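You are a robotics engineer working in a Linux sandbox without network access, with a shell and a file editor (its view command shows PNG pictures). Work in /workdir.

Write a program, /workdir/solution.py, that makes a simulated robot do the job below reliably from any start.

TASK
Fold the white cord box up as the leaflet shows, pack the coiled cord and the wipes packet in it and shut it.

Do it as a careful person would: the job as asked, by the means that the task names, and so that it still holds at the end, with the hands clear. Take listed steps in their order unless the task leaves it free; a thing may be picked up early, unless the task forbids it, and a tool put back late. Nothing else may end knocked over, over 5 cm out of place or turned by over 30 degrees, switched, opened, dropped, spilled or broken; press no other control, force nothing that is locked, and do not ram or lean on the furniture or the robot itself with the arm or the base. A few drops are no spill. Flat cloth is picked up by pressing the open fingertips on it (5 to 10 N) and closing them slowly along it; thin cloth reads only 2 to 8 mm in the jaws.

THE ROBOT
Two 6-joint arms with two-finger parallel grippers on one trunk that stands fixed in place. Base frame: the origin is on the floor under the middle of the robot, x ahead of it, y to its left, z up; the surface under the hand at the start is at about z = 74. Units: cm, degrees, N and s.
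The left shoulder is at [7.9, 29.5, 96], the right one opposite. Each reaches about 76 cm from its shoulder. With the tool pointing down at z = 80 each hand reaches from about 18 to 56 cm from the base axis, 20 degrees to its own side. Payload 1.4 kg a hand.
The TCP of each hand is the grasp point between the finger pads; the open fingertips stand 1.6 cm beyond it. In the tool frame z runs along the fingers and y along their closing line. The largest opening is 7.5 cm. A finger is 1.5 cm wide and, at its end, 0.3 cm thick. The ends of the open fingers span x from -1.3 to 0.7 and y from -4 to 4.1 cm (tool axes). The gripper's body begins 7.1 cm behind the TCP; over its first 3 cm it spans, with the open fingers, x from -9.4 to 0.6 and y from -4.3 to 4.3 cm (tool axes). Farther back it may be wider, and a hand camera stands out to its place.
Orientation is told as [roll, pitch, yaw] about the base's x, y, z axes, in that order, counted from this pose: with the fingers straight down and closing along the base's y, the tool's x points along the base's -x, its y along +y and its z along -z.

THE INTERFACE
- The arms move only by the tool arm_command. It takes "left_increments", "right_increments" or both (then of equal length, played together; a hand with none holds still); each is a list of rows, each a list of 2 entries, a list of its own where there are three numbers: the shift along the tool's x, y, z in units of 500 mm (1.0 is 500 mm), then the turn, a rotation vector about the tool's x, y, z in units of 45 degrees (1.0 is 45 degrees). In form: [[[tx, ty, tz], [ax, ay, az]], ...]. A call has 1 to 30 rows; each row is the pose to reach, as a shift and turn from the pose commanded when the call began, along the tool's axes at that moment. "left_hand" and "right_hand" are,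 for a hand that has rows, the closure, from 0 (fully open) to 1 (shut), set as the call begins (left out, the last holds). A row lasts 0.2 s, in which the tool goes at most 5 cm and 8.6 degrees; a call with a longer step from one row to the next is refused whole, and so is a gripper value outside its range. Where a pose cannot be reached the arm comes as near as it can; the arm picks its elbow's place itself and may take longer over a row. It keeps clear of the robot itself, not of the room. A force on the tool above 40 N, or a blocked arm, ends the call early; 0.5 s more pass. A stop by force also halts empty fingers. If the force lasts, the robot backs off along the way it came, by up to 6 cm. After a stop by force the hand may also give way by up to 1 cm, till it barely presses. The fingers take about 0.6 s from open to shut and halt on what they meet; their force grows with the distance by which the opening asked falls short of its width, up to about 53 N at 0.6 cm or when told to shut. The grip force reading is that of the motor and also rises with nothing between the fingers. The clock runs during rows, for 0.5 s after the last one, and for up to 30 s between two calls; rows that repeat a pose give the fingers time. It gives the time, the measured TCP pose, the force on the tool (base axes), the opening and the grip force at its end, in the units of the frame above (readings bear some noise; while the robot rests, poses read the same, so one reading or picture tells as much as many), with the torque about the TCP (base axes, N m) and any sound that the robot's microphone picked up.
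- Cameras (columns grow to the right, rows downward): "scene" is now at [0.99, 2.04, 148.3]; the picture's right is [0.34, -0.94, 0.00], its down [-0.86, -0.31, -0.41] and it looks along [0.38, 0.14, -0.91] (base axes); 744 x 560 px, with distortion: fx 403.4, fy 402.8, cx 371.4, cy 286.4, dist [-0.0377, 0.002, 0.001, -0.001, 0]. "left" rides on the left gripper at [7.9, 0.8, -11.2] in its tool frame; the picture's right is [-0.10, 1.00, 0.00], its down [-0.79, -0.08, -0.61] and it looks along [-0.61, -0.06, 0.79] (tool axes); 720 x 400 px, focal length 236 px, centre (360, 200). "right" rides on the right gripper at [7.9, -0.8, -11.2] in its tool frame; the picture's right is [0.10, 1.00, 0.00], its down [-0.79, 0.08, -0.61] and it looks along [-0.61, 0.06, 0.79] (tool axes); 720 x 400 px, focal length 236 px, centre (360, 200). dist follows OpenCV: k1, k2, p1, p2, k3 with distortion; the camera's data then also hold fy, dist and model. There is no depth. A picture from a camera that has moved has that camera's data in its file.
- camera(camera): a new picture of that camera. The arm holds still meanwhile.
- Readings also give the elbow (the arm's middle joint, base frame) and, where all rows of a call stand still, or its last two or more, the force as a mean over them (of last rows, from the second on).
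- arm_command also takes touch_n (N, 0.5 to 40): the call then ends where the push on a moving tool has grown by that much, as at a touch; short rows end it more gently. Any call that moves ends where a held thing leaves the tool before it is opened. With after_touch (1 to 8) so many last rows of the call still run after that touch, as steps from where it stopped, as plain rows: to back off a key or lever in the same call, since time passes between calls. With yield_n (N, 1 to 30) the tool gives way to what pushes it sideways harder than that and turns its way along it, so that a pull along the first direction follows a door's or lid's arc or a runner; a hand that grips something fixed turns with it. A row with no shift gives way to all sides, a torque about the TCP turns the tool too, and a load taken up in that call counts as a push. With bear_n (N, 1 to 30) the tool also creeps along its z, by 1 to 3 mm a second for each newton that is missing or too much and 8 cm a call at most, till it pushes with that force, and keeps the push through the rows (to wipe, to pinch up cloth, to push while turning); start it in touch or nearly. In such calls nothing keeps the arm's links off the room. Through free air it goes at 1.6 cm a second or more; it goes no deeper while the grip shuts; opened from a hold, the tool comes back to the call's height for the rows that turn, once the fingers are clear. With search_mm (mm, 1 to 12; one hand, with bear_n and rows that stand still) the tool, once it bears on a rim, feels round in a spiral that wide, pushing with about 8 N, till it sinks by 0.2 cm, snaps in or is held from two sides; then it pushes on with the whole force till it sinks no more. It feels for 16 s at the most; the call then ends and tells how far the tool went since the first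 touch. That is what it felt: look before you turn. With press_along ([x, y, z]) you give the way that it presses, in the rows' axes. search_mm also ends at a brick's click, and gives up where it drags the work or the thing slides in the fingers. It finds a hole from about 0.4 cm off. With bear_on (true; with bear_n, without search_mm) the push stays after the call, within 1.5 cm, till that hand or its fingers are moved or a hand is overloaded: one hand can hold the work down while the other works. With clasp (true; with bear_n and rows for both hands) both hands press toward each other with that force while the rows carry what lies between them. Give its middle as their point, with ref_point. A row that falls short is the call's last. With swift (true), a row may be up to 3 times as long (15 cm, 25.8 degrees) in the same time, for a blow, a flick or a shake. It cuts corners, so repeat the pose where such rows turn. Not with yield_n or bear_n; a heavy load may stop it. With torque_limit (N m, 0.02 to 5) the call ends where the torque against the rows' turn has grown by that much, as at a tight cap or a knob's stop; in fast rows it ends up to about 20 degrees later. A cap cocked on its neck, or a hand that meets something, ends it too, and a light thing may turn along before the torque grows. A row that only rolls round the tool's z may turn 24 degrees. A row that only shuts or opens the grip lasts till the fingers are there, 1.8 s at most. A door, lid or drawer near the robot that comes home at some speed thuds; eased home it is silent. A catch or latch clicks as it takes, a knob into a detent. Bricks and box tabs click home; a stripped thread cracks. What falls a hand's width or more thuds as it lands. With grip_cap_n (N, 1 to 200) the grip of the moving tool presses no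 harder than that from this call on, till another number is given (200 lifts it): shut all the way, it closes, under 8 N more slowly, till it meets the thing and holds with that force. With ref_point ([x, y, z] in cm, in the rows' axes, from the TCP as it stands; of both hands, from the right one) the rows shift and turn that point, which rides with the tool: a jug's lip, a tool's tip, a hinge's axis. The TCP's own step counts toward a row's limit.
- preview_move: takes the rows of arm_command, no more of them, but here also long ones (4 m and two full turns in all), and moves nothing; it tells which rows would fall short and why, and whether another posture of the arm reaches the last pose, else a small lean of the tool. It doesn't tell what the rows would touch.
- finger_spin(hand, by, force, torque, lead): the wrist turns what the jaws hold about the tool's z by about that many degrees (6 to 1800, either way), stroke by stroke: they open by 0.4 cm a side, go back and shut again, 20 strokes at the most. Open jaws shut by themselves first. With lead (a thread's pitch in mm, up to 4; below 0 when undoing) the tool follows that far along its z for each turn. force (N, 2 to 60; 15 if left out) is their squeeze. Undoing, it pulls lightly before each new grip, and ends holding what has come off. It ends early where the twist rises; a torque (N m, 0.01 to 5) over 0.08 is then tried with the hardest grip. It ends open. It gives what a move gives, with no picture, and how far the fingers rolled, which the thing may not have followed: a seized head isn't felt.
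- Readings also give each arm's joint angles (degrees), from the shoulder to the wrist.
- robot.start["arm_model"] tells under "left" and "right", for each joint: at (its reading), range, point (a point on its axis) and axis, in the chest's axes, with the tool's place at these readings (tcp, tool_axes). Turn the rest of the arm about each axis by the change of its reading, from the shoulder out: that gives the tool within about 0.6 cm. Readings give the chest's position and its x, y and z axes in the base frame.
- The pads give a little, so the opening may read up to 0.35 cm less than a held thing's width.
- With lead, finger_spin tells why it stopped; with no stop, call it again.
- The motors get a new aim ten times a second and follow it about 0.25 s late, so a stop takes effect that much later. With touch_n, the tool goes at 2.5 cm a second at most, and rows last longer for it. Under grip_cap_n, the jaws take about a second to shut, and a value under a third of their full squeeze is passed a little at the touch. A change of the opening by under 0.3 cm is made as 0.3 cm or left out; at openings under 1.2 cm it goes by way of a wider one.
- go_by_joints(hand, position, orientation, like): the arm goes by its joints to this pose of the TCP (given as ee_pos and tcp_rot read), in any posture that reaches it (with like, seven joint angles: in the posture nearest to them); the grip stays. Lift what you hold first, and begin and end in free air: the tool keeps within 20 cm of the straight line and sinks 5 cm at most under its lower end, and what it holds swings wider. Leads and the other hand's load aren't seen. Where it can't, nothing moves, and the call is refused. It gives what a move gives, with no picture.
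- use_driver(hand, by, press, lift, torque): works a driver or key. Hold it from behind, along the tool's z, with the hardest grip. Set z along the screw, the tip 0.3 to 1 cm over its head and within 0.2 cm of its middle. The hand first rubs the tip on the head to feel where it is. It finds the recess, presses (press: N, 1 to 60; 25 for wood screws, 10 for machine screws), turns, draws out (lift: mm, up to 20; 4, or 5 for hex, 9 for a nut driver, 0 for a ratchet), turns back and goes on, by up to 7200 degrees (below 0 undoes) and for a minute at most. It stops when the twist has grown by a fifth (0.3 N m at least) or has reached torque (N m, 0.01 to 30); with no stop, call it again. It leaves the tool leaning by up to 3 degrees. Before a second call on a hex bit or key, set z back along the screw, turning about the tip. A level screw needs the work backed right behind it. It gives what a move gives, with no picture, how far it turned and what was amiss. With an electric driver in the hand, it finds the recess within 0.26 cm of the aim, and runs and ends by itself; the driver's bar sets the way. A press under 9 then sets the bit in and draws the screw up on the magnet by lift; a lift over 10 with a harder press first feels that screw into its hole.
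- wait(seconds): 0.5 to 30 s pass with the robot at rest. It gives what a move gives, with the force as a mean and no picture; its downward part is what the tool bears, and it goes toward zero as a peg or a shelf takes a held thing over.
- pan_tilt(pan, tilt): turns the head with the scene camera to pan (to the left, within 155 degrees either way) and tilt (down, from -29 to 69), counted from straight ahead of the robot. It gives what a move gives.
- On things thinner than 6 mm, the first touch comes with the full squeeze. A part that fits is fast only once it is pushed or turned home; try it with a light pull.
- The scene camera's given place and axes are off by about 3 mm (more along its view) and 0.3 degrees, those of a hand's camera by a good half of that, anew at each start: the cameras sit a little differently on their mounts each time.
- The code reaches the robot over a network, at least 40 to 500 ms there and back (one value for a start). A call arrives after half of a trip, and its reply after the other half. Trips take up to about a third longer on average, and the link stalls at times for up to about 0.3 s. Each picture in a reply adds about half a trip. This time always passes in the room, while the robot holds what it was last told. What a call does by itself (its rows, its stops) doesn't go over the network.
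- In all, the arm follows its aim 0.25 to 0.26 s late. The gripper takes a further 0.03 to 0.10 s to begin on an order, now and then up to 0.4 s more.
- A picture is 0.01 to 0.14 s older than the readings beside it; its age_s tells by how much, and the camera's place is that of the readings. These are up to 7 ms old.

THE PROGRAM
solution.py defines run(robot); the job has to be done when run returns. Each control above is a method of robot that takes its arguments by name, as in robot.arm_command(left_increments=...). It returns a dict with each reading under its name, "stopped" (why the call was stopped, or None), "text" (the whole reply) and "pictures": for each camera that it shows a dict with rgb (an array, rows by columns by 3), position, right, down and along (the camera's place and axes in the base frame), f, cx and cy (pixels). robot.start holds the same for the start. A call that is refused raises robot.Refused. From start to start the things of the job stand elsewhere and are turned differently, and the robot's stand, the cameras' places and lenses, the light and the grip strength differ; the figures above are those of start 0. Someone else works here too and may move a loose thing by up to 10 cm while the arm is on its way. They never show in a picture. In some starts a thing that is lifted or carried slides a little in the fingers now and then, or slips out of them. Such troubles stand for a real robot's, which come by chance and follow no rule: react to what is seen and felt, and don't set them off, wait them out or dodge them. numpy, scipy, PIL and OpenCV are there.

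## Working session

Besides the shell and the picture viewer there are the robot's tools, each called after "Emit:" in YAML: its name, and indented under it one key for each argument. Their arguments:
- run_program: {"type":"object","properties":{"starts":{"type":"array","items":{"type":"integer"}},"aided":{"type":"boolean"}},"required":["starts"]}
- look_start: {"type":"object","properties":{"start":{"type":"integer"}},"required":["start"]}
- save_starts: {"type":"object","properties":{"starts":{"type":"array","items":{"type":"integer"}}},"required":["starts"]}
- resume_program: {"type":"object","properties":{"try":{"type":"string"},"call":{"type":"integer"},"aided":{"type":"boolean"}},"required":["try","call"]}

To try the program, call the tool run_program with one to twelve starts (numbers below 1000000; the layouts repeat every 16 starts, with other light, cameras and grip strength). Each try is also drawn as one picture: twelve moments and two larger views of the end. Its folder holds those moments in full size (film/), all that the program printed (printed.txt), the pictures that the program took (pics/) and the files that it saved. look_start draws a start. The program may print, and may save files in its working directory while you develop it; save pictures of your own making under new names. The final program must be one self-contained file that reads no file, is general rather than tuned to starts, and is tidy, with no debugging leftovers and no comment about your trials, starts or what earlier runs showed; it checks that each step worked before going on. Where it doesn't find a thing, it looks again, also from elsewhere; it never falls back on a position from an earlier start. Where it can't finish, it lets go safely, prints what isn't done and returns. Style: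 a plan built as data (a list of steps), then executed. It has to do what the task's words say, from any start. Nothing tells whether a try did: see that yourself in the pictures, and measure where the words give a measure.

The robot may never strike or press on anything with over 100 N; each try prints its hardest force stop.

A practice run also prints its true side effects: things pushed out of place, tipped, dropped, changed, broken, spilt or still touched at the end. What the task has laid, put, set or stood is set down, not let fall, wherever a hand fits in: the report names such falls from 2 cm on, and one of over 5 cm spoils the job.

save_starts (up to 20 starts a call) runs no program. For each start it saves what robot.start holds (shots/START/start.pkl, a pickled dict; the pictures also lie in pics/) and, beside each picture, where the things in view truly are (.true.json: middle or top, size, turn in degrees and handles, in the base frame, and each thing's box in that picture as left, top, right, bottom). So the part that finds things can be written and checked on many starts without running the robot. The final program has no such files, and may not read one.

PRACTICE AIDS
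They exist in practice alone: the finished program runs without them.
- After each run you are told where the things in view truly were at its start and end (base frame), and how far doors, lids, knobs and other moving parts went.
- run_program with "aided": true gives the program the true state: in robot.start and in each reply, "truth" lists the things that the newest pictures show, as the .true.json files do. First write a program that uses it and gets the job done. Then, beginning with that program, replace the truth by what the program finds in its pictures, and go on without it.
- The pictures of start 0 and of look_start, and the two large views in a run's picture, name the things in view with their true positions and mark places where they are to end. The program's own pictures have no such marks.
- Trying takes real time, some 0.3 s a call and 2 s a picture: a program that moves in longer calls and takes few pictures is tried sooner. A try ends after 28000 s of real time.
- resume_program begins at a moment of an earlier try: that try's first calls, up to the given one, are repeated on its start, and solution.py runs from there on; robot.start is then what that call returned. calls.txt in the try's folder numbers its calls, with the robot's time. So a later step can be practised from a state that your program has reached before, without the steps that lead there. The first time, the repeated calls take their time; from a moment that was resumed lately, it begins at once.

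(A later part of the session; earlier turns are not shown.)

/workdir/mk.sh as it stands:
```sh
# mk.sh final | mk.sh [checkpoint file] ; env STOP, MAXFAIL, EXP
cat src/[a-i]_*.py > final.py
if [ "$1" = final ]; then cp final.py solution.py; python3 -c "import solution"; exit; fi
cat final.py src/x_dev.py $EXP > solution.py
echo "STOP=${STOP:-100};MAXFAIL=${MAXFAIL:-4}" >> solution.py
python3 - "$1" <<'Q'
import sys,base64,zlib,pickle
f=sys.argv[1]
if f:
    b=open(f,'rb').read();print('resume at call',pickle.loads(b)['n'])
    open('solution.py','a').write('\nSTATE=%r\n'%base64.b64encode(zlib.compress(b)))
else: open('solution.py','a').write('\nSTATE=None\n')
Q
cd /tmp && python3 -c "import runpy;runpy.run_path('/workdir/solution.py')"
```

Emit:
resume_program:
  try: "078_start42"
  call: 358
  aided: true

```text
start 42: the program ran to its end; ended at 708 s after 56 calls; force stops 0; side effects: none; picture: runs/083_start42/film.png
truly, at the start (base frame, cm): white cord box middle [36.4, -3.4, 74.1], turned -107.0 degrees; coiled cord middle [42.6, 20.0, 74.8], turned -80.0 degrees; white cord box inside top [36.6, -3.4, 74.3], turned -107.0 degrees; wipes packet middle [38.6, -26.6, 74.8], turned -45.0 degrees; white cord box left front ear middle [31.0, 9.4, 74.1], turned to -0.0 degrees (shut 90.0, open 0.0); white cord box left side middle [39.5, 6.9, 74.1], turned to -0.0 degrees (shut 90.0, open 0.0); white cord box right back ear middle [41.6, -16.1, 74.1], turned to 0.0 degrees (shut 90.0, open 0.0); white cord box front wall middle [28.1, -0.9, 74.1], turned to -0.0 degrees (shut 90.0, open 0.0); white cord box right side middle [33.3, -13.7, 74.1], turned to -0.0 degrees (shut 90.0, open 0.0); white cord box wall top middle [25.6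, -0.2, 74.1], turned to -0.0 degrees (shut 90.0, open 0.0); white cord box inner wall middle [23.0, 0.6, 74.1], turned to 0.0 degrees (shut 90.0, open 0.0); white cord box right lid wing middle [50.0, -17.5, 74.1], turned to 0.0 degrees (shut 90.0, open 0.0); white cord box left back ear middle [47.7, 4.5, 74.1], turned to 0.0 degrees (shut 90.0, open 0.0); white cord box right front ear middle [24.9, -11.2, 74.1], turned to -0.0 degrees (shut 90.0, open 0.0); white cord box back wall middle [44.7, -5.8, 74.1], turned to -0.0 degrees (shut 90.0, open 0.0); orange plug middle [42.9, -43.6, 74.5], turned -90.0 degrees
truly, at the end (base frame, cm): white cord box middle [33.2, 0.0, 74.2], turned 0.0 degrees; coiled cord middle [47.0, 41.1, 74.8], turned -101.0 degrees; white cord box inside top [33.2, 0.1, 74.3], turned 0.0 degrees; wipes packet middle [53.1, -27.6, 74.8], turned 0.0 degrees; orange patch cord middle [29.3, -46.0, 74.2]; white cord box lid flap middle [33.3, 24.3, 74.2], turned to 0.4 degrees (shut 90.0, open 0.0); orange plug middle [42.9, -43.6, 74.5], turned -90.0 degrees; orange plug middle [42.9, -48.4, 74.5], turned -90.0 degrees; white cord box lid middle [33.2, 16.7, 74.2], turned to -0.0 degrees (shut 90.0, open 0.0); blue patch cord middle [28.9, -55.4, 74.2]; white cord box left lid wing middle [23.6, 17.0, 74.2], turned to 0.5 degrees (shut 90.0, open 0.0); blue plug middle [42.5, -53.0, 74.5], turned -90.0 degrees; white cord box right lid wing middle [42.9, 17.0, 74.2], turned to 1.0 degrees (shut 90.0, open 0.0); blue plug middle [42.5, -57.8, 74.5], turned -90.0 degrees; white cord box wall top middle [33.2, -6.0, 78.9], turned to 79.3 degrees (shut 90.0, open 0.0); white cord box back wall middle [33.2, 8.6, 74.2], turned to -0.0 degrees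 (shut 90.0, open 0.0)
truly, parts that move: white cord box left front ear turns from 90 (shut) to 0 (open) degrees: -0 at the start, -0 to 98.8 on the way, 89.6 at the end; white cord box left side turns from 90 (shut) to 0 (open) degrees: -0 at the start, -0 to 89.9 on the way, 88.8 at the end; white cord box right back ear turns from 90 (shut) to 0 (open) degrees: 0 at the start, 0 to 89.8 on the way, 85.1 at the end; white cord box front wall turns from 90 (shut) to 0 (open) degrees: -0 at the start, -0 to 91.2 on the way, 89.5 at the end; white cord box right side turns from 90 (shut) to 0 (open) degrees: -0 at the start, -0 to 89.9 on the way, 88.8 at the end; white cord box wall top turns from 90 (shut) to 0 (open) degrees: -0 at the start, -0 to 95.9 on the way, 79.3 at the end; white cord box inner wall turns from 90 (shut) to 0 (open) degrees: 0 at the start, 0 to 107.7 on the way, 99.7 at the end; white cord box right lid wing turns from 90 (shut) to 0 (open) degrees: 0 at the start, 0 to 1.1 on the way, 1 at the end
The box is folded, packed and shut.
calls 414 T79 | 33.2 0.0 74.2 y90.0 t0 C(47.0 41.1 74.8 y-101 t0) W(53.1 -27.6 74.8 y0 t0) [(409, 'click, click')]
```

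```bash
cd /workdir; cat runs/083_start42/log.txt | cut -c1-180 | sed -n 7,70p | sed 's/close_front:[0-9]*>//'
```

```text
364 LOC 33.5 0.2 y89.6 Ls81 Rs81 Lf102 Rf99 Lb86 Rb88 F54 T52 I40 || Ls81 Rs82 Lf89 Rf89 Lb88 Rb85 F54 T58 I33 | 33.6 0.4 74.1 y89.6 t0 C(47.0 41.1 74.8 y-101 t0) W(53.1 -27.6 74.8
365 roll_front_wall>right_curled_wall:1168  r(-0.5 7.6 3.4) e(-0.5 0.4 -0.3) p(0 0 0) w7.49 | Ls81 Rs82 Lf89 Rf89 Lb88 Rb85 F54 T58 I33 | 33.6 0.4 74.1 y89.6 t0
366 roll_front_wall>right_curled_wall:1171  r(-0.0 5.5 4.6) e(-0.0 0.2 -0.2) p(0 0 0) w7.49 | Ls81 Rs82 Lf89 Rf89 Lb88 Rb85 F54 T58 I33 | 33.6 0.4 74.1 y89.6 t0
367 roll_front_wall>right_curled_wall:1171  r(-0.1 4.0 5.3) e(-0.1 0.8 -0.7) p(0 0 0) w7.49 | Ls81 Rs82 Lf89 Rf89 Lb88 Rb85 F73 T58 I33 | 33.6 0.4 74.1 y89.6 t0
368 roll_front_wall>right_curled_wall:1171  r(-0.2 3.5 5.6) e(-0.2 0.3 -0.3) p(0 -2 2) w7.49 | Ls81 Rs82 Lf92 Rf89 Lb88 Rb85 F82 T56 I33 | 33.6 0.4 74.1 y89.6 t0
369 roll_front_wall>right_curled_wall:1171  r(-0.1 3.5 5.6) e(-0.1 0.3 -0.3) p(0 -2 2) w7.49 | Ls81 Rs82 Lf92 Rf90 Lb88 Rb85 F82 T55 I33 | 33.6 0.4 74.1 y89.6 t0
370 roll_front_wall>right_curled_wall:1171  r(-0.1 3.5 5.6) e(-0.1 0.3 -0.3) p(0 -2 2) w7.49 | Ls81 Rs82 Lf93 Rf90 Lb88 Rb85 F83 T55 I33 | 33.6 0.4 74.1 y89.6 t0
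371 roll_front_wall>right_curled_wall:1171  r(-0.1 3.5 5.6) e(-0.1 0.3 -0.3) p(0 -1 2) w7.49 | Ls81 Rs82 Lf93 Rf91 Lb88 Rb85 F83 T55 I32 | 33.6 0.4 74.1 y89.6 t0
372 roll_front_wall>right_curled_wall:1171  r(-0.0 3.7 5.7) e(-0.0 0.0 0.0) p(0 -1 2) w6.62 | Ls82 Rs82 Lf97 Rf94 Lb88 Rb85 F88 T53 I32 | 33.6 0.4 74.1 y89.6 t0
373 roll_front_wall>right_curled_wall:1171  r(-0.1 3.9 5.5) e(-0.1 -0.1 0.1) p(0 -1 2) w5.72 | Ls82 Rs82 Lf97 Rf96 Lb88 Rb85 F90 T52 I32 | 33.6 0.4 74.1 y89.6 t0
374 roll_front_wall>right_curled_wall:1171  r(-0.1 4.2 5.4) e(-0.1 -0.1 0.2) p(0 -1 2) w4.97 | Ls82 Rs82 Lf96 Rf96 Lb88 Rb85 F90 T51 I32 | 33.6 0.4 74.1 y89.6 t0
375 roll_front_wall>right_curled_wall:1171  r(-0.1 4.0 4.8) e(-0.1 -0.5 0.4) p(0 -1 2) w4.36 | Ls82 Rs82 Lf99 Rf98 Lb88 Rb85 F91 T51 I32 | 33.6 0.4 74.1 y89.6 t0
376 roll_front_wall>right_curled_wall:1171  r(-0.0 4.2 4.8) e(-0.0 -0.3 0.3) p(0 -1 -0) w4.36 | Ls82 Rs82 Lf96 Rf95 Lb88 Rb85 F89 T53 I33 | 33.6 0.4 74.1 y89.6 t0
377 roll_front_wall>right_curled_wall:1171  r(0.1 4.5 4.5) e(0.1 0.0 0.1) p(1 -1 -1) w4.36 | Ls83 Rs83 Lf93 Rf92 Lb88 Rb85 F86 T56 I36 | 33.6 0.4 74.1 y89.6 t0
378 roll_front_wall>right_curled_wall:1171  r(0.1 4.1 3.9) e(0.1 -0.7 0.3) p(1 -1 -1) w4.03 | Ls86 Rs86 Lf95 Rf95 Lb88 Rb85 F91 T62 I46 | 33.7 0.4 74.1 y89.6 t0
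379 roll_front_wall>right_curled_wall:1171  r(0.1 4.6 3.5) e(0.1 -0.1 -0.1) p(1 0 -2) w4.03 | Ls87 Rs87 Lf89 Rf89 Lb88 Rb85 F86 T72 I46 | 33.7 0.4 74.1 y89.6 t0
380 right_curled_wall:1172>press_inner_wall_down>press_wall:1124  r(0.1 4.8 3.2) e(0.1 -0.0 -0.2) p(1 0 -2) w4.03 | Ls88 Rs88 Lf89 Rf89 Lb88 Rb85 F86 T77 I46 | 33.7 0.4 74.1 y89.6 
381 right_curled_wall:1172>press_inner_wall_down>press_wall:1124  r(0.2 4.9 2.5) e(0.2 -0.1 -0.0) p(1 0 -2) w3.74 | Ls88 Rs88 Lf89 Rf89 Lb88 Rb85 F87 T85 I47 | 33.7 0.4 74.1 y89.6 
382 right_curled_wall:1172>press_inner_wall_down>press_wall:1124  r(0.3 5.1 1.9) e(0.3 -0.2 0.1) p(1 0 -2) w3.31 | Ls89 Rs89 Lf89 Rf89 Lb88 Rb85 F87 T87 I55 | 33.7 0.4 74.1 y89.6 t
383 right_curled_wall:1172>press_inner_wall_down>press_wall:1124  r(0.2 5.1 1.8) e(0.2 -0.1 -0.1) p(0 0 -2) w3.31 | Ls89 Rs89 Lf90 Rf90 Lb88 Rb85 F88 T89 I55 | 33.7 0.4 74.1 y89.6 
384 right_curled_wall:1172>press_inner_wall_down>press_wall:1124  r(0.3 5.2 1.7) e(0.3 -0.3 0.2) p(0 0 -2) w2.41 | Ls89 Rs89 Lf90 Rf90 Lb88 Rb85 F88 T91 I63 | 33.7 0.4 74.1 y89.6 t
385 right_curled_wall:1172>press_inner_wall_down>press_wall:1124  r(0.2 5.3 1.4) e(0.2 -0.3 -0.1) p(0 0 -3) w2.74 | Ls90 Rs90 Lf90 Rf90 Lb88 Rb85 F88 T94 I59 | 33.7 0.4 74.1 y89.6 
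386 right_curled_wall:1172>press_inner_wall_down>press_wall:1124  r(0.1 5.2 1.4) e(0.1 -0.3 -0.1) p(-0 1 -3) w2.74 | Ls90 Rs90 Lf90 Rf90 Lb88 Rb85 F88 T95 I59 | 33.7 0.4 74.1 y89.6
387 right_curled_wall:1172>press_inner_wall_down>press_wall:1124  r(0.2 5.4 1.5) e(0.2 -0.1 -0.0) p(-0 2 -2) w2.74 | Ls90 Rs90 Lf90 Rf90 Lb88 Rb85 F88 T95 I60 | 33.6 0.4 74.1 y89.6
389 roll_front_wall>ease:950  r(0.2 5.3 1.5) e(0.2 -0.3 0.0) p(0 0 0) w2.74 | Ls90 Rs90 Lf90 Rf90 Lb88 Rb85 F88 T95 I58 | 33.6 0.4 74.1 y89.6 t0
390 roll_front_wall:1188  l(-1.9 0.4 -0.1) e(-0.4 0.2 -0.4) p(0 0 -9) w0.00 | Ls90 Rs90 Lf90 Rf90 Lb88 Rb85 F88 T95 I56 | 33.6 0.4 74.1 y89.6 t0
391 roll_front_wall:1189  l(-1.5 4.5 7.0) e(-0.1 0.1 -0.1) p(0 0 0) w0.00 | Ls90 Rs90 Lf90 Rf90 Lb88 Rb85 F89 T96 I60 | 33.6 0.3 74.2 y89.8 t0
392 aside:982>rise>retreat:957  l(-1.4 4.4 8.3) e(0.1 -0.0 0.3) p(0 0 0) w0.00 | Ls90 Rs90 Lf90 Rf90 Lb88 Rb85 F88 T96 I56 | 33.6 0.2 74.1 y89.6 t0
393 roll_front_wall>aside:984  l(-3.3 34.5 24.3) e(0.5 -0.2 -0.0) p(0 0 0) w0.00 | Ls90 Rs90 Lf90 Rf90 Lb88 Rb85 F88 T96 I55 | 33.6 0.2 74.1 y89.8 t0
394 roll_front_wall:1192  r(0.2 5.2 1.9) e(0.2 -0.2 0.2) p(0 0 0) w2.02 | Ls90 Rs90 Lf90 Rf90 Lb88 Rb85 F89 T96 I64 | 33.6 0.4 74.3 y89.8 t1
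395 roll_front_wall:1192  r(0.1 5.2 1.9) e(0.1 -0.2 0.2) p(-0 1 -0) w2.02 | Ls90 Rs90 Lf90 Rf90 Lb88 Rb85 F89 T96 I64 | 33.6 0.4 74.3 y89.8 t1
396 roll_front_wall:1192  r(0.2 5.5 2.0) e(0.2 -0.2 0.3) p(-0 1 -0) w1.66 | Ls89 Rs89 Lf90 Rf90 Lb88 Rb85 F89 T84 I82 | 33.6 0.4 74.3 y89.6 t1
397 roll_front_wall:1192  r(-0.0 5.5 1.6) e(-0.0 -0.3 -0.1) p(-0 1 -3) w1.66 | Ls89 Rs89 Lf90 Rf90 Lb88 Rb85 F89 T81 I84 | 33.6 0.4 74.1 y89.6 t0
398 click_tabs:1198  r(0.1 5.6 2.0) e(0.1 -0.4 -0.0) p(0 0 0) w1.51 | Ls88 Rs88 Lf90 Rf90 Lb88 Rb85 F89 T78 I90 | 33.6 0.4 74.2 y89.6 t1
399 click_tabs:1199  r(0.1 5.6 2.0) e(0.1 -0.3 -0.0) p(0 0 0) w1.51 | Ls88 Rs88 Lf90 Rf90 Lb88 Rb85 F89 T78 I90 | 33.6 0.4 74.3 y89.6 t1
400 click_tabs:1199  r(0.1 5.6 2.0) e(0.1 -0.3 0.0) p(0 0 0) w1.51 | Ls88 Rs88 Lf90 Rf90 Lb88 Rb85 F89 T78 I90 | 33.6 0.4 74.3 y89.4 t1
401 click_tabs:1200  r(0.0 6.0 2.2) e(0.0 0.1 0.2) p(0 0 0) w0.86 | Ls88 Rs88 Lf90 Rf90 Lb88 Rb85 F90 T72 I108 | 33.5 0.2 74.6 y89.6 t0
402 click_tabs:1200  r(0.0 6.1 2.2) e(0.0 0.1 0.2) p(0 0 0) w0.86 | Ls88 Rs88 Lf90 Rf90 Lb88 Rb85 F90 T72 I108 | 33.5 0.2 74.6 y89.6 t0
403 click_tabs:1201  r(-0.3 6.5 1.4) e(-0.3 0.6 0.3) p(0 0 -18) w0.86 | Ls88 Rs88 Lf90 Rf90 Lb88 Rb85 F90 T73 I107 | 33.2 -0.2 74.1 y89.8 t0
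404 click_tabs>ease:950  r(-0.2 6.4 1.6) e(-0.2 0.4 0.5) p(0 0 0) w0.86 | Ls88 Rs88 Lf90 Rf90 Lb88 Rb85 F90 T73 I107 | 33.2 -0.2 74.1 y89.8 t0
405 click_tabs:1203  r(-0.3 6.4 0.8) e(-0.3 0.5 -0.3) p(0 0 0) w1.98 | Ls88 Rs88 Lf90 Rf90 Lb88 Rb85 F90 T76 I103 | 33.2 -0.2 74.2 y89.6 t0
406 click_tabs:1198  r(-0.1 6.4 1.4) e(-0.1 0.4 -0.6) p(0 0 0) w1.98 | Ls88 Rs88 Lf90 Rf90 Lb88 Rb85 F90 T76 I102 | 33.2 -0.2 74.2 y89.6 t0
407 click_tabs:1199  r(0.1 6.3 1.9) e(0.1 0.3 -0.1) p(0 0 0) w0.90 | Ls89 Rs89 Lf90 Rf90 Lb88 Rb85 F90 T77 I103 | 33.2 0.0 74.2 y89.8 t0
408 click_tabs:1199  r(0.1 6.2 1.9) e(0.1 0.3 -0.1) p(0 0 0) w0.90 | Ls89 Rs89 Lf90 Rf90 Lb88 Rb85 F90 T77 I103 | 33.2 0.0 74.2 y89.8 t0
   SOUND 409 heard: click, click
409 click_tabs:1201  r(-0.1 6.3 1.4) e(-0.1 0.4 0.3) p(0 0 -18) w0.90 | Ls89 Rs89 Lf90 Rf90 Lb88 Rb85 F90 T80 I101 | 33.2 0.0 74.1 y90.0 t0
410 click_tabs>ease:950  r(0.0 6.2 1.7) e(0.0 0.3 0.6) p(0 0 0) w0.90 | Ls89 Rs89 Lf90 Rf90 Lb88 Rb85 F90 T80 I101 | 33.2 0.0 74.1 y90.0 t0
411 click_tabs:1203  r(0.0 6.3 0.9) e(0.0 0.3 -0.2) p(0 0 0) w2.02 | Ls89 Rs89 Lf90 Rf90 Lb88 Rb85 F90 T79 I100 | 33.2 0.0 74.2 y90.0 t0
412 click_tabs:1206  r(0.0 6.2 0.9) e(0.0 0.2 -0.2) p(0 0 0) w4.00 | Ls89 Rs89 Lf90 Rf90 Lb88 Rb85 F90 T79 I100 | 33.2 0.0 74.2 y90.0 t0
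413 aside:982>rise>retreat:957  r(0.4 6.1 7.8) e(0.4 0.1 -0.2) p(0 0 0) w4.00 | Ls89 Rs89 Lf90 Rf90 Lb88 Rb85 F90 T79 I100 | 33.2 0.0 74.2 y90.0 t0
414 aside:984  r(-3.4 35.7 24.3) e(-0.1 0.4 -0.0) p(0 0 0) w4.00 | T79 | 33.2 0.0 74.2 y90.0 t0
==== end 11 True T79 | 33.2 0.0 74.2 y90.0 t0 C(47.0 41.1 74.8 y-101 t0) W(53.1 -27.6 74.8 y0 t0)
## The box is folded, packed and shut.
## calls 414 T79 | 33.2 0.0 74.2 y90.0 t0 C(47.0 41.1 74.8 y-101 t0) W(53.1 -27.6 74.8 y0 t0) [(409, 'click, click')]
```

```bash
cd /workdir; cp solution.py /tmp/s_prev.py; bash mk.sh runs/078_start38/ck_119.pkl; bash mk.sh runs/078_start38/ck_19.pkl
```

```text
resume at call 727
resume at call 557
```

Emit:
resume_program:
  try: "078_start38"
  call: 557
  aided: true

```text
start 38: the program ran to its end; ended at 1208 s after 73 calls; force stops 0; side effects: none; picture: runs/084_start38/film.png
truly, at the start (base frame, cm): white cord box middle [44.5, -0.5, 74.1], turned -84.0 degrees; coiled cord middle [49.1, 23.3, 74.8], turned -87.0 degrees; white cord box inside top [44.7, -0.5, 74.3], turned -84.0 degrees; wipes packet middle [49.2, -22.5, 74.8], turned 90.0 degrees; white cord box right front ear middle [36.9, -12.2, 74.1], turned to -0.0 degrees (shut 90.0, open 0.0); white cord box inner wall middle [30.6, -2.1, 74.1], turned to -0.0 degrees (shut 90.0, open 0.0); white cord box left front ear middle [34.6, 9.2, 74.1], turned to -0.0 degrees (shut 90.0, open 0.0); white cord box wall top middle [33.3, -1.8, 74.1], turned to -0.0 degrees (shut 90.0, open 0.0); white cord box front wall middle [35.9, -1.5, 74.1], turned to -0.0 degrees (shut 90.0, open 0.0); white cord box right side middle [45.7, -11.3, 74.1], turned to 0.0 degrees (shut 90.0, open 0.0);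 white cord box left side middle [43.4, 10.2, 74.1], turned to 0.0 degrees (shut 90.0, open 0.0); white cord box left back ear middle [51.9, 11.1, 74.1], turned to 0.0 degrees (shut 90.0, open 0.0); white cord box right back ear middle [54.2, -10.3, 74.1], turned to 0.0 degrees (shut 90.0, open 0.0); white cord box back wall middle [53.1, 0.4, 74.1], turned to -0.0 degrees (shut 90.0, open 0.0); white cord box left lid wing middle [60.4, 10.9, 74.1], turned to 0.0 degrees (shut 90.0, open 0.0); white cord box right lid wing middle [62.5, -8.3, 74.1], turned to 0.0 degrees (shut 90.0, open 0.0)
truly, at the end (base frame, cm): white cord box middle [37.4, 5.6, 74.1], turned -6.0 degrees; coiled cord middle [39.8, 5.6, 75.1], turned 154.0 degrees; white cord box inside top [37.4, 5.8, 74.3], turned -6.0 degrees; wipes packet middle [32.2, 6.1, 75.1], turned 85.0 degrees; orange patch cord middle [44.3, -46.0, 74.2]; white cord box left back ear middle [32.2, 12.1, 76.5], turned to 89.6 degrees (shut 90.0, open 0.0); white cord box back wall middle [38.0, 12.0, 76.5], turned to 87.5 degrees (shut 90.0, open 0.0); blue patch cord middle [43.9, -55.4, 74.2]; white cord box left lid wing middle [29.5, 6.9, 76.9], turned to 88.7 degrees (shut 90.0, open 0.0); white cord box lid middle [37.4, 6.4, 78.6], turned to 95.1 degrees (shut 90.0, open 0.0); white cord box left side middle [29.0, 6.5, 76.5], turned to 89.7 degrees (shut 90.0, open 0.0); orange plug middle [57.9, -43.6, 74.5], turned -90.0 degrees; orange plug middle [57.9, -48.4, 74.5], turned -90.0 degrees; white cord box wall top middle [36.8, -0.3, 78.9], turned to 83.5 degrees (shut 90.0, open 0.0); white cord box right lid wing middle [45.4, 5.4, 76.9], turned to 88.5 degrees (shut 90.0, open 0.0); white cord box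 right side middle [45.7, 4.8, 76.5], turned to 89.7 degrees (shut 90.0, open 0.0)
truly, parts that move: white cord box right front ear turns from 90 (shut) to 0 (open) degrees: -0 at the start, -12.5 to 155.7 on the way, 89.6 at the end; white cord box inner wall turns from 90 (shut) to 0 (open) degrees: -0 at the start, -0 to 106.6 on the way, 95.6 at the end; white cord box left front ear turns from 90 (shut) to 0 (open) degrees: -0 at the start, -9.2 to 163.9 on the way, 89.6 at the end; white cord box wall top turns from 90 (shut) to 0 (open) degrees: -0 at the start, -0 to 97.4 on the way, 83.5 at the end; white cord box front wall turns from 90 (shut) to 0 (open) degrees: -0 at the start, -0.1 to 92.8 on the way, 89.4 at the end; white cord box right side turns from 90 (shut) to 0 (open) degrees: 0 at the start, 0 to 140.5 on the way, 89.7 at the end; white cord box left side turns from 90 (shut) to 0 (open) degrees: 0 at the start, -0.2 to 138.9 on the way, 89.7 at the end; white cord box left back ear turns from 90 (shut) to 0 (open) degrees: 0 at the start, -9.1 to 163.2 on the way, 89.6 at the end
The box is folded, packed and shut.
calls 630 Ls90 Lb90 Rb90 T84 B88 D95 Lw89 Rw88 | 37.4 5.6 74.1 y84.3 t0 C(39.8 5.6 75.1 y154 t0) W(32.2 6.1 75.1 y85 t0) None
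```

```bash
cd /workdir; cat runs/084_start38/log.txt | cut -c1-200 | sed 's/shut_lid:[0-9]*>//; s/Ls[0-9]* Rs[0-9]* Lb[0-9]* Rb[0-9]* //' | sed -n 24,70p
```

```text
580 tuck_flap:1343  l(-0.2 -0.3 11.9) e(-0.2 0.3 0.1) p(-0 2 -2) w3.74 | Ls89 Lf91 Rf91 Lb91 F90 T82 I97 B89 D36 Lw90 Rw89 P106 | 37.4 5.6 74.1 y84.2 t0
581 tuck_flap:1343  l(-0.1 -0.3 11.9) e(-0.1 0.3 0.1) p(-0 2 -3) w3.67 | Ls89 Lf91 Rf91 Lb91 F90 T82 I97 B89 D36 Lw90 Rw89 P108 | 37.4 5.6 74.1 y84.2 t0
582 tuck_flap:1343  l(-0.1 -0.4 11.8) e(-0.1 0.2 -0.1) p(0 1 -3) w3.67 | Ls89 Lf91 Rf91 Lb91 F90 T82 I97 B89 D38 Lw90 Rw89 P108 | 37.4 5.6 74.1 y84.2 t0
583 tuck_flap:1343  l(-0.2 -2.0 9.8) e(-0.2 -0.3 -0.3) p(0 1 -3) w3.70 | Ls89 Rs89 Lf91 Rf91 F90 T82 I97 B90 D52 Lw90 Rw89 P102 | 37.4 5.6 74.1 y84.1 t0
584 tuck_flap:1343  l(-0.0 -1.7 10.3) e(-0.0 0.1 0.1) p(0 2 -2) w3.65 | Ls89 Rs89 Lf91 Rf91 F90 T82 I97 B88 D52 Lw90 Rw89 P102 | 37.4 5.6 74.1 y84.1 t0
585 tuck_flap:1343  l(-0.0 -2.1 8.9) e(-0.0 -0.1 -0.1) p(0 2 -2) w3.67 | Ls89 Rs89 Lf91 Rf91 F90 T82 I97 B83 D66 Lw90 Rw89 P97 | 37.4 5.6 74.1 y84.1 t0
586 tuck_flap:1343  l(-0.0 -2.3 8.1) e(-0.0 -0.3 0.3) p(0 2 -2) w4.00 | Ls89 Rs89 Lf91 Rf91 F90 T82 I97 B84 D70 Lw90 Rw89 P95 | 37.4 5.6 74.1 y84.1 t0
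587 tuck_flap:1343  l(0.0 -2.2 7.6) e(0.0 -0.1 -0.2) p(0 2 -4) w4.03 | Ls89 Rs89 Lf91 Rf91 F90 T82 I97 B84 D72 Lw90 Rw89 P99 | 37.4 5.6 74.1 y84.1 t0
588 tuck_flap:1343  l(0.0 -2.2 7.5) e(0.0 -0.1 -0.3) p(0 3 -3) w4.03 | Ls89 Rs89 Lf91 Rf91 F90 T82 I97 B85 D72 Lw90 Rw89 P100 | 37.4 5.6 74.1 y84.3 t0
589 tuck_flap:1343  l(0.1 -2.1 7.7) e(0.1 -0.0 -0.1) p(0 3 -2) w4.00 | Ls89 Rs89 Lf91 Rf91 F90 T82 I97 B85 D72 Lw90 Rw89 P103 | 37.4 5.6 74.1 y84.3 t0
590 tuck_flap:1343  l(-0.0 -1.8 7.0) e(-0.0 0.1 0.1) p(0 3 -2) w4.44 | Ls89 Rs89 Lf91 Rf91 F90 T82 I97 B85 D74 Lw90 Rw89 P107 | 37.4 5.6 74.1 y84.3 t0
591 tuck_flap:1343  l(-0.0 -1.6 6.2) e(-0.0 0.2 0.2) p(0 3 -2) w5.19 | Ls89 Rs89 Lf91 Rf91 F90 T82 I97 B85 D77 Lw89 Rw89 P105 | 37.4 5.6 74.1 y84.5 t0
592 tuck_flap:1343  l(-0.0 -1.7 5.9) e(-0.0 0.1 -0.0) p(0 3 -2) w5.17 | Ls89 Rs89 Lf91 Rf91 F90 T82 I97 B86 D79 Lw89 Rw89 P105 | 37.4 5.6 74.1 y84.5 t0
593 tuck_flap:1343  l(-0.1 -1.8 6.0) e(-0.1 0.2 0.2) p(0 3 -2) w5.19 | Ls89 Rs89 Lf91 Rf90 F90 T82 I97 B86 D81 Lw89 Rw89 P102 | 37.4 5.6 74.1 y84.5 t0
594 tuck_flap:1343  l(-0.1 -1.9 5.6) e(-0.1 0.1 -0.2) p(0 2 -2) w5.19 | Ls89 Rs89 Lf91 Rf90 F90 T82 I97 B86 D83 Lw89 Rw89 P99 | 37.4 5.6 74.1 y84.5 t0
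595 tuck_flap:1345  l(-0.1 -1.7 5.5) e(-0.1 1.2 -0.3) p(0 2 -2) w6.18 | Ls89 Rs89 Lf90 Rf90 F90 T83 I96 B87 D85 Lw89 Rw89 P92 | 37.4 5.6 74.1 y84.3 t0
596 tuck_flap:1345  l(-0.2 -2.1 5.5) e(-0.2 0.8 -0.3) p(-0 -0 -2) w6.20 | Ls89 Rs89 Lf90 Rf90 F90 T83 I96 B87 D85 Lw89 Rw89 P92 | 37.4 5.6 74.1 y84.3 t0
597 tuck_flap:1345  l(-0.3 -2.7 5.8) e(-0.3 0.2 -0.1) p(-0 -1 0) w6.20 | Ls89 Rs89 Lf90 Rf90 F90 T83 I96 B87 D85 Lw89 Rw89 P92 | 37.4 5.6 74.1 y84.3 t0
598 tuck_flap:1345  l(-0.2 -3.2 5.9) e(-0.2 -0.3 0.0) p(-0 -1 -0) w6.20 | Ls89 Rs89 Lf90 Rf90 F90 T83 I96 B87 D85 Lw89 Rw89 P92 | 37.4 5.6 74.1 y84.3 t0
599 tuck_flap:1345  l(0.6 -3.4 5.9) e(0.6 -0.5 0.1) p(0 -1 0) w6.20 | Ls89 Rs89 Lf90 Rf90 F90 T83 I96 B87 D85 Lw89 Rw89 P92 | 37.4 5.6 74.1 y84.3 t0
600 tuck_flap:1345  l(0.3 -3.4 5.9) e(0.3 -0.2 0.2) p(0 -1 0) w6.60 | Ls89 Rs89 Lf90 Rf90 F90 T83 I96 B87 D88 Lw89 Rw89 P91 | 37.4 5.6 74.1 y84.3 t0
601 tuck_flap:1345  l(0.1 -3.5 5.9) e(0.1 -0.3 0.2) p(0 -1 -0) w6.60 | Ls89 Rs89 Lf90 Rf90 F90 T83 I96 B87 D88 Lw89 Rw89 P91 | 37.4 5.6 74.1 y84.3 t0
602 tuck_flap:1345  l(0.2 -3.3 5.8) e(0.2 -0.2 0.1) p(-0 -1 -1) w6.60 | Ls89 Rs89 Lf90 Rf90 F90 T83 I96 B87 D89 Lw89 Rw88 P90 | 37.4 5.6 74.1 y84.3 t0
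603 tuck_flap:1345  l(-0.0 -3.1 5.6) e(-0.0 0.0 -0.1) p(-0 -0 -2) w6.60 | Ls89 Rs89 Lf90 Rf90 F90 T84 I96 B87 D90 Lw89 Rw88 P90 | 37.4 5.6 74.1 y84.3 t0
604 withdraw:966>retreat>ease:950  r(-3.7 5.5 5.3) e(-0.2 -0.3 0.2) p(0 0 0) w0.00 | Ls89 Rs89 Lf90 Rf90 F89 T84 I96 B87 D90 Lw89 Rw88 P89 | 37.4 5.6 74.1 y84.3 t0
605 tuck_flap:1346>withdraw>retreat:957  r(-3.1 12.4 9.3) e(0.4 -0.2 -0.1) p(0 0 0) w0.00 | Ls89 Rs89 Lf90 Rf90 F89 T84 I96 B87 D90 Lw89 Rw88 P89 | 37.4 5.6 74.1 y84.3 t0
606 tuck_flap>aside:984  r(-3.5 40.0 24.6) e(0.1 -0.5 0.3) p(0 0 0) w0.00 | Ls89 Rs89 Lf90 Rf90 F89 T84 I96 B87 D90 Lw89 Rw88 P89 | 37.4 5.6 74.1 y84.3 t0
607 rise:962>retreat>ease:950  l(-0.2 -3.0 5.6) e(-0.2 0.2 -0.2) p(0 0 0) w6.60 | Ls89 Rs89 Lf90 Rf90 F89 T84 I96 B87 D90 Lw89 Rw88 P89 | 37.4 5.6 74.1 y84.3 t0
608 aside:982>rise>retreat:957  l(0.1 -3.1 18.6) e(0.1 0.1 -0.4) p(0 0 0) w6.60 | Ls89 Rs89 Lf90 Rf90 F89 T84 I96 B87 D90 Lw89 Rw88 P89 | 37.4 5.6 74.1 y84.3 t0
609 tuck_flap>aside:984  l(-10.2 29.1 24.2) e(0.1 0.0 -0.2) p(0 0 0) w6.60 | Ls89 Lb89 Rb89 T84 B87 D90 Lw89 Rw88 | 37.4 5.6 74.1 y84.3 t0
610 LOC 37.8 5.1 y84.6 Ls89 Rs89 Lf90 Rf90 Lb90 Rb90 F89 T82 I97 B85 D95 Lw89 Rw90 P86 || Ls89 Lb89 Rb89 T84 B87 D90 Lw89 Rw88 | 37.4 5.6 74.1 y84.3 t0 C(39.9 5.6 75.1 y154 t0) W(32.2 6.0 75.1 y85 t0)
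611 shut_lid:1357  l(0.1 -2.6 9.0) e(0.1 -0.1 -0.0) p(0 0 0) w0.00 | Ls89 Rs89 Lf90 Rf90 F89 T84 I96 B87 D90 Lw89 Rw88 P89 | 37.4 5.6 74.1 y84.3 t0
612 shut_lid:1360  l(-0.2 -2.9 6.5) e(-0.2 -0.1 -0.0) p(0 0 0) w0.00 | Ls89 Rs89 Lf90 Rf90 F89 T84 I96 B87 D90 Lw89 Rw88 P89 | 37.4 5.6 74.1 y84.3 t0
613 shut_lid:1360  l(0.2 -2.6 6.4) e(0.2 0.2 -0.1) p(0 0 0) w0.00 | Ls89 Rs89 Lf90 Rf90 F89 T84 I96 B87 D90 Lw89 Rw88 P89 | 37.4 5.6 74.1 y84.3 t0
614 shut_lid:1360  l(-0.4 -2.8 6.3) e(-0.4 -0.0 -0.2) p(0 -0 0) w0.00 | Ls89 Rs89 Lf90 Rf90 F89 T84 I96 B87 D90 Lw89 Rw88 P89 | 37.4 5.6 74.1 y84.3 t0
615 shut_lid:1360  l(0.0 -2.5 6.5) e(0.0 0.3 0.0) p(0 1 2) w0.00 | Ls89 Rs89 Lf90 Rf90 F89 T84 I96 B87 D90 Lw89 Rw88 P89 | 37.4 5.6 74.1 y84.3 t0
616 shut_lid:1360  l(0.1 -3.0 6.8) e(0.1 -0.2 0.3) p(0 0 1) w0.00 | Ls89 Rs89 Lf90 Rf90 F89 T84 I96 B87 D90 Lw89 Rw88 P89 | 37.4 5.6 74.1 y84.3 t0
617 shut_lid:1360  l(-0.1 -2.9 5.9) e(-0.1 -0.1 0.3) p(0 0 1) w0.00 | Ls89 Rs89 Lf90 Rf90 F89 T84 I96 B87 D90 Lw89 Rw88 P89 | 37.4 5.6 74.1 y84.3 t0
618 shut_lid:1360  l(0.0 -2.7 5.4) e(0.0 0.1 -0.2) p(0 0 1) w0.00 | Ls89 Rs89 Lf90 Rf90 F89 T84 I96 B87 D90 Lw89 Rw88 P89 | 37.4 5.6 74.1 y84.3 t0
619 shut_lid:1360  l(-0.1 -2.8 5.6) e(-0.1 -0.0 -0.0) p(0 0 0) w0.00 | Ls89 Rs89 Lf90 Rf90 F89 T84 I96 B87 D90 Lw89 Rw88 P89 | 37.4 5.6 74.1 y84.3 t0
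620 shut_lid:1360  l(-0.2 -2.8 5.3) e(-0.2 0.0 0.5) p(0 0 0) w0.00 | Ls89 Rs89 Lf90 Rf90 F89 T84 I96 B87 D91 Lw89 Rw88 P88 | 37.4 5.6 74.1 y84.3 t0
621 shut_lid:1360  l(-0.1 -2.6 4.7) e(-0.1 0.2 -0.1) p(1 -1 -2) w0.00 | Ls89 Rs89 Lf90 Rf90 F89 T84 I96 B88 D94 Lw89 Rw88 P86 | 37.4 5.6 74.1 y84.3 t0
622 shut_lid:1360  l(0.0 -3.0 4.6) e(0.0 -0.2 -0.2) p(0 -0 -1) w0.00 | Ls90 Rs90 Lf90 Rf90 F89 T84 I96 B88 D95 Lw89 Rw88 P85 | 37.4 5.6 74.1 y84.3 t0
623 shut_lid:1360  l(0.0 -2.7 4.7) e(0.0 0.1 -0.1) p(0 -0 1) w0.00 | Ls90 Rs90 Lf90 Rf90 F89 T84 I96 B88 D95 Lw89 Rw88 P85 | 37.4 5.6 74.1 y84.1 t0
624 shut_lid:1360  l(-0.2 -2.8 4.7) e(-0.2 0.0 -0.1) p(0 -0 -0) w0.00 | Ls90 Rs90 Lf90 Rf90 F89 T84 I96 B88 D95 Lw89 Rw88 P85 | 37.4 5.6 74.1 y84.1 t0
626 rise:962>retreat>ease:950  l(-0.2 -2.7 4.7) e(-0.2 0.1 -0.1) p(0 0 0) w0.00 | Ls90 Rs90 Lf90 Rf90 F89 T84 I96 B88 D95 Lw89 Rw88 P85 | 37.4 5.6 74.1 y84.1 t0
627 aside:982>rise>retreat:957  l(0.3 -2.9 18.6) e(0.3 -0.1 -0.4) p(0 0 0) w0.00 | Ls90 Rs90 Lf90 Rf90 F89 T84 I96 B88 D95 Lw89 Rw88 P85 | 37.4 5.6 74.1 y84.1 t0
```

```bash
cd /workdir; MAXFAIL=2 bash mk.sh runs/078_start38/ck_119.pkl
```

```text
resume at call 727
```

Emit:
resume_program:
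  try: "078_start38"
  call: 727
  aided: true

```text
start 38: the program ran to its end; ended at 1469 s after 57 calls; force stops 0; side effects: none; picture: runs/085_start38/film.png
truly, at the start (base frame, cm): white cord box middle [44.5, -0.5, 74.1], turned -84.0 degrees; coiled cord middle [49.1, 23.3, 74.8], turned -87.0 degrees; white cord box inside top [44.7, -0.5, 74.3], turned -84.0 degrees; wipes packet middle [49.2, -22.5, 74.8], turned 90.0 degrees; white cord box right front ear middle [36.9, -12.2, 74.1], turned to -0.0 degrees (shut 90.0, open 0.0); white cord box inner wall middle [30.6, -2.1, 74.1], turned to -0.0 degrees (shut 90.0, open 0.0); white cord box left front ear middle [34.6, 9.2, 74.1], turned to -0.0 degrees (shut 90.0, open 0.0); white cord box wall top middle [33.3, -1.8, 74.1], turned to -0.0 degrees (shut 90.0, open 0.0); white cord box front wall middle [35.9, -1.5, 74.1], turned to -0.0 degrees (shut 90.0, open 0.0); white cord box right side middle [45.7, -11.3, 74.1], turned to 0.0 degrees (shut 90.0, open 0.0); white cord box left side middle [43.4, 10.2, 74.1], turned to 0.0 degrees (shut 90.0, open 0.0); white cord box left back ear middle [51.9, 11.1, 74.1], turned to 0.0 degrees (shut 90.0, open 0.0); white cord box right back ear middle [54.2, -10.3, 74.1], turned to 0.0 degrees (shut 90.0, open 0.0); white cord box back wall middle [53.1, 0.4, 74.1], turned to -0.0 degrees (shut 90.0, open 0.0); white cord box left lid wing middle [60.4, 10.9, 74.1], turned to 0.0 degrees (shut 90.0, open 0.0); white cord box right lid wing middle [62.5, -8.3, 74.1], turned to 0.0 degrees (shut 90.0, open 0.0)
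truly, at the end (base frame, cm): white cord box middle [37.2, 4.9, 74.2], turned -5.0 degrees; coiled cord middle [39.7, 4.9, 75.1], turned 155.0 degrees; white cord box inside top [37.2, 5.1, 74.3], turned -5.0 degrees; wipes packet middle [32.0, 5.2, 75.1], turned 86.0 degrees; white cord box lid flap middle [38.2, 17.0, 89.4], turned to 58.9 degrees (shut 90.0, open 0.0); white cord box left lid wing middle [30.1, 15.7, 83.3], turned to 88.8 degrees (shut 90.0, open 0.0); white cord box lid middle [38.2, 16.6, 82.5], turned to 34.6 degrees (shut 90.0, open 0.0); white cord box right lid wing middle [46.0, 14.4, 83.3], turned to 88.0 degrees (shut 90.0, open 0.0); orange patch cord middle [44.3, -46.0, 74.2]; white cord box left back ear middle [32.0, 11.3, 76.5], turned to 89.1 degrees (shut 90.0, open 0.0); white cord box back wall middle [37.9, 13.0, 75.6], turned to 38.0 degrees (shut 90.0, open 0.0); blue patch cord middle [43.9, -55.4, 74.2]; white cord box right back ear middle [43.5, 10.4, 76.5], turned to 88.8 degrees (shut 90.0, open 0.0); white cord box left side middle [28.8, 5.6, 76.5], turned to 89.8 degrees (shut 90.0, open 0.0); orange plug middle [57.9, -43.6, 74.5], turned -90.0 degrees; orange plug middle [57.9, -48.4, 74.5], turned -90.0 degrees
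truly, parts that move: white cord box right front ear turns from 90 (shut) to 0 (open) degrees: -0 at the start, -0 to -0 on the way, -0 at the end; white cord box inner wall turns from 90 (shut) to 0 (open) degrees: -0 at the start, -0 to 97.1 on the way, 84.1 at the end; white cord box left front ear turns from 90 (shut) to 0 (open) degrees: -0 at the start, -0 to -0 on the way, -0 at the end; white cord box wall top turns from 90 (shut) to 0 (open) degrees: -0 at the start, -0 to 95.2 on the way, 95 at the end; white cord box front wall turns from 90 (shut) to 0 (open) degrees: -0 at the start, -0 to 90.6 on the way, 89.4 at the end; white cord box right side turns from 90 (shut) to 0 (open) degrees: 0 at the start, 0 to 89.8 on the way, 89.8 at the end; white cord box left side turns from 90 (shut) to 0 (open) degrees: 0 at the start, 0 to 89.8 on the way, 89.8 at the end; white cord box left back ear turns from 90 (shut) to 0 (open) degrees: 0 at the start, 0 to 90.7 on the way, 89.1 at the end
Could not shut the lid: a move was cut short: left hand out of reach, approached as far as the arm can: row 2 (row 2: the arm would meet the other arm; short by 0.3 cm and 1.0 degrees).
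Could not let go: a move was cut short: right hand out of reach, approached as far as the arm can: row 1 (row 1: the arm would meet the other arm; short by 2.0 cm and 4.0 degrees).
  at call 753 Ls90 Lb89 Rb89 B85 D76 Lw89 Rw89 P90 | 37.3 5.0 74.2 y84.3 t0
Could not shut the lid: a move was cut short: left hand out of reach, approached as far as the arm can: row 1 (row 1: the arm would meet the other arm; short by 0.9 cm and 2.0 degrees).
Could not let go: a move was cut short: right hand out of reach, approached as far as the arm can: row 1 (row 1: the arm would meet the other arm; short by 3.4 cm and 7.0 degrees).
  at call 784 Ls90 Lb89 Rb89 B38 D35 Lw89 Rw88 P59 | 37.2 4.9 74.2 y85.6 t0
calls 784 Ls90 Lb89 Rb89 B38 D35 Lw89 Rw88 P59 | 37.2 4.9 74.2 y85.6 t0 C(39.7 4.9 75.1 y155 t0) W(32.0 5.2 75.1 y86 t0) None
```

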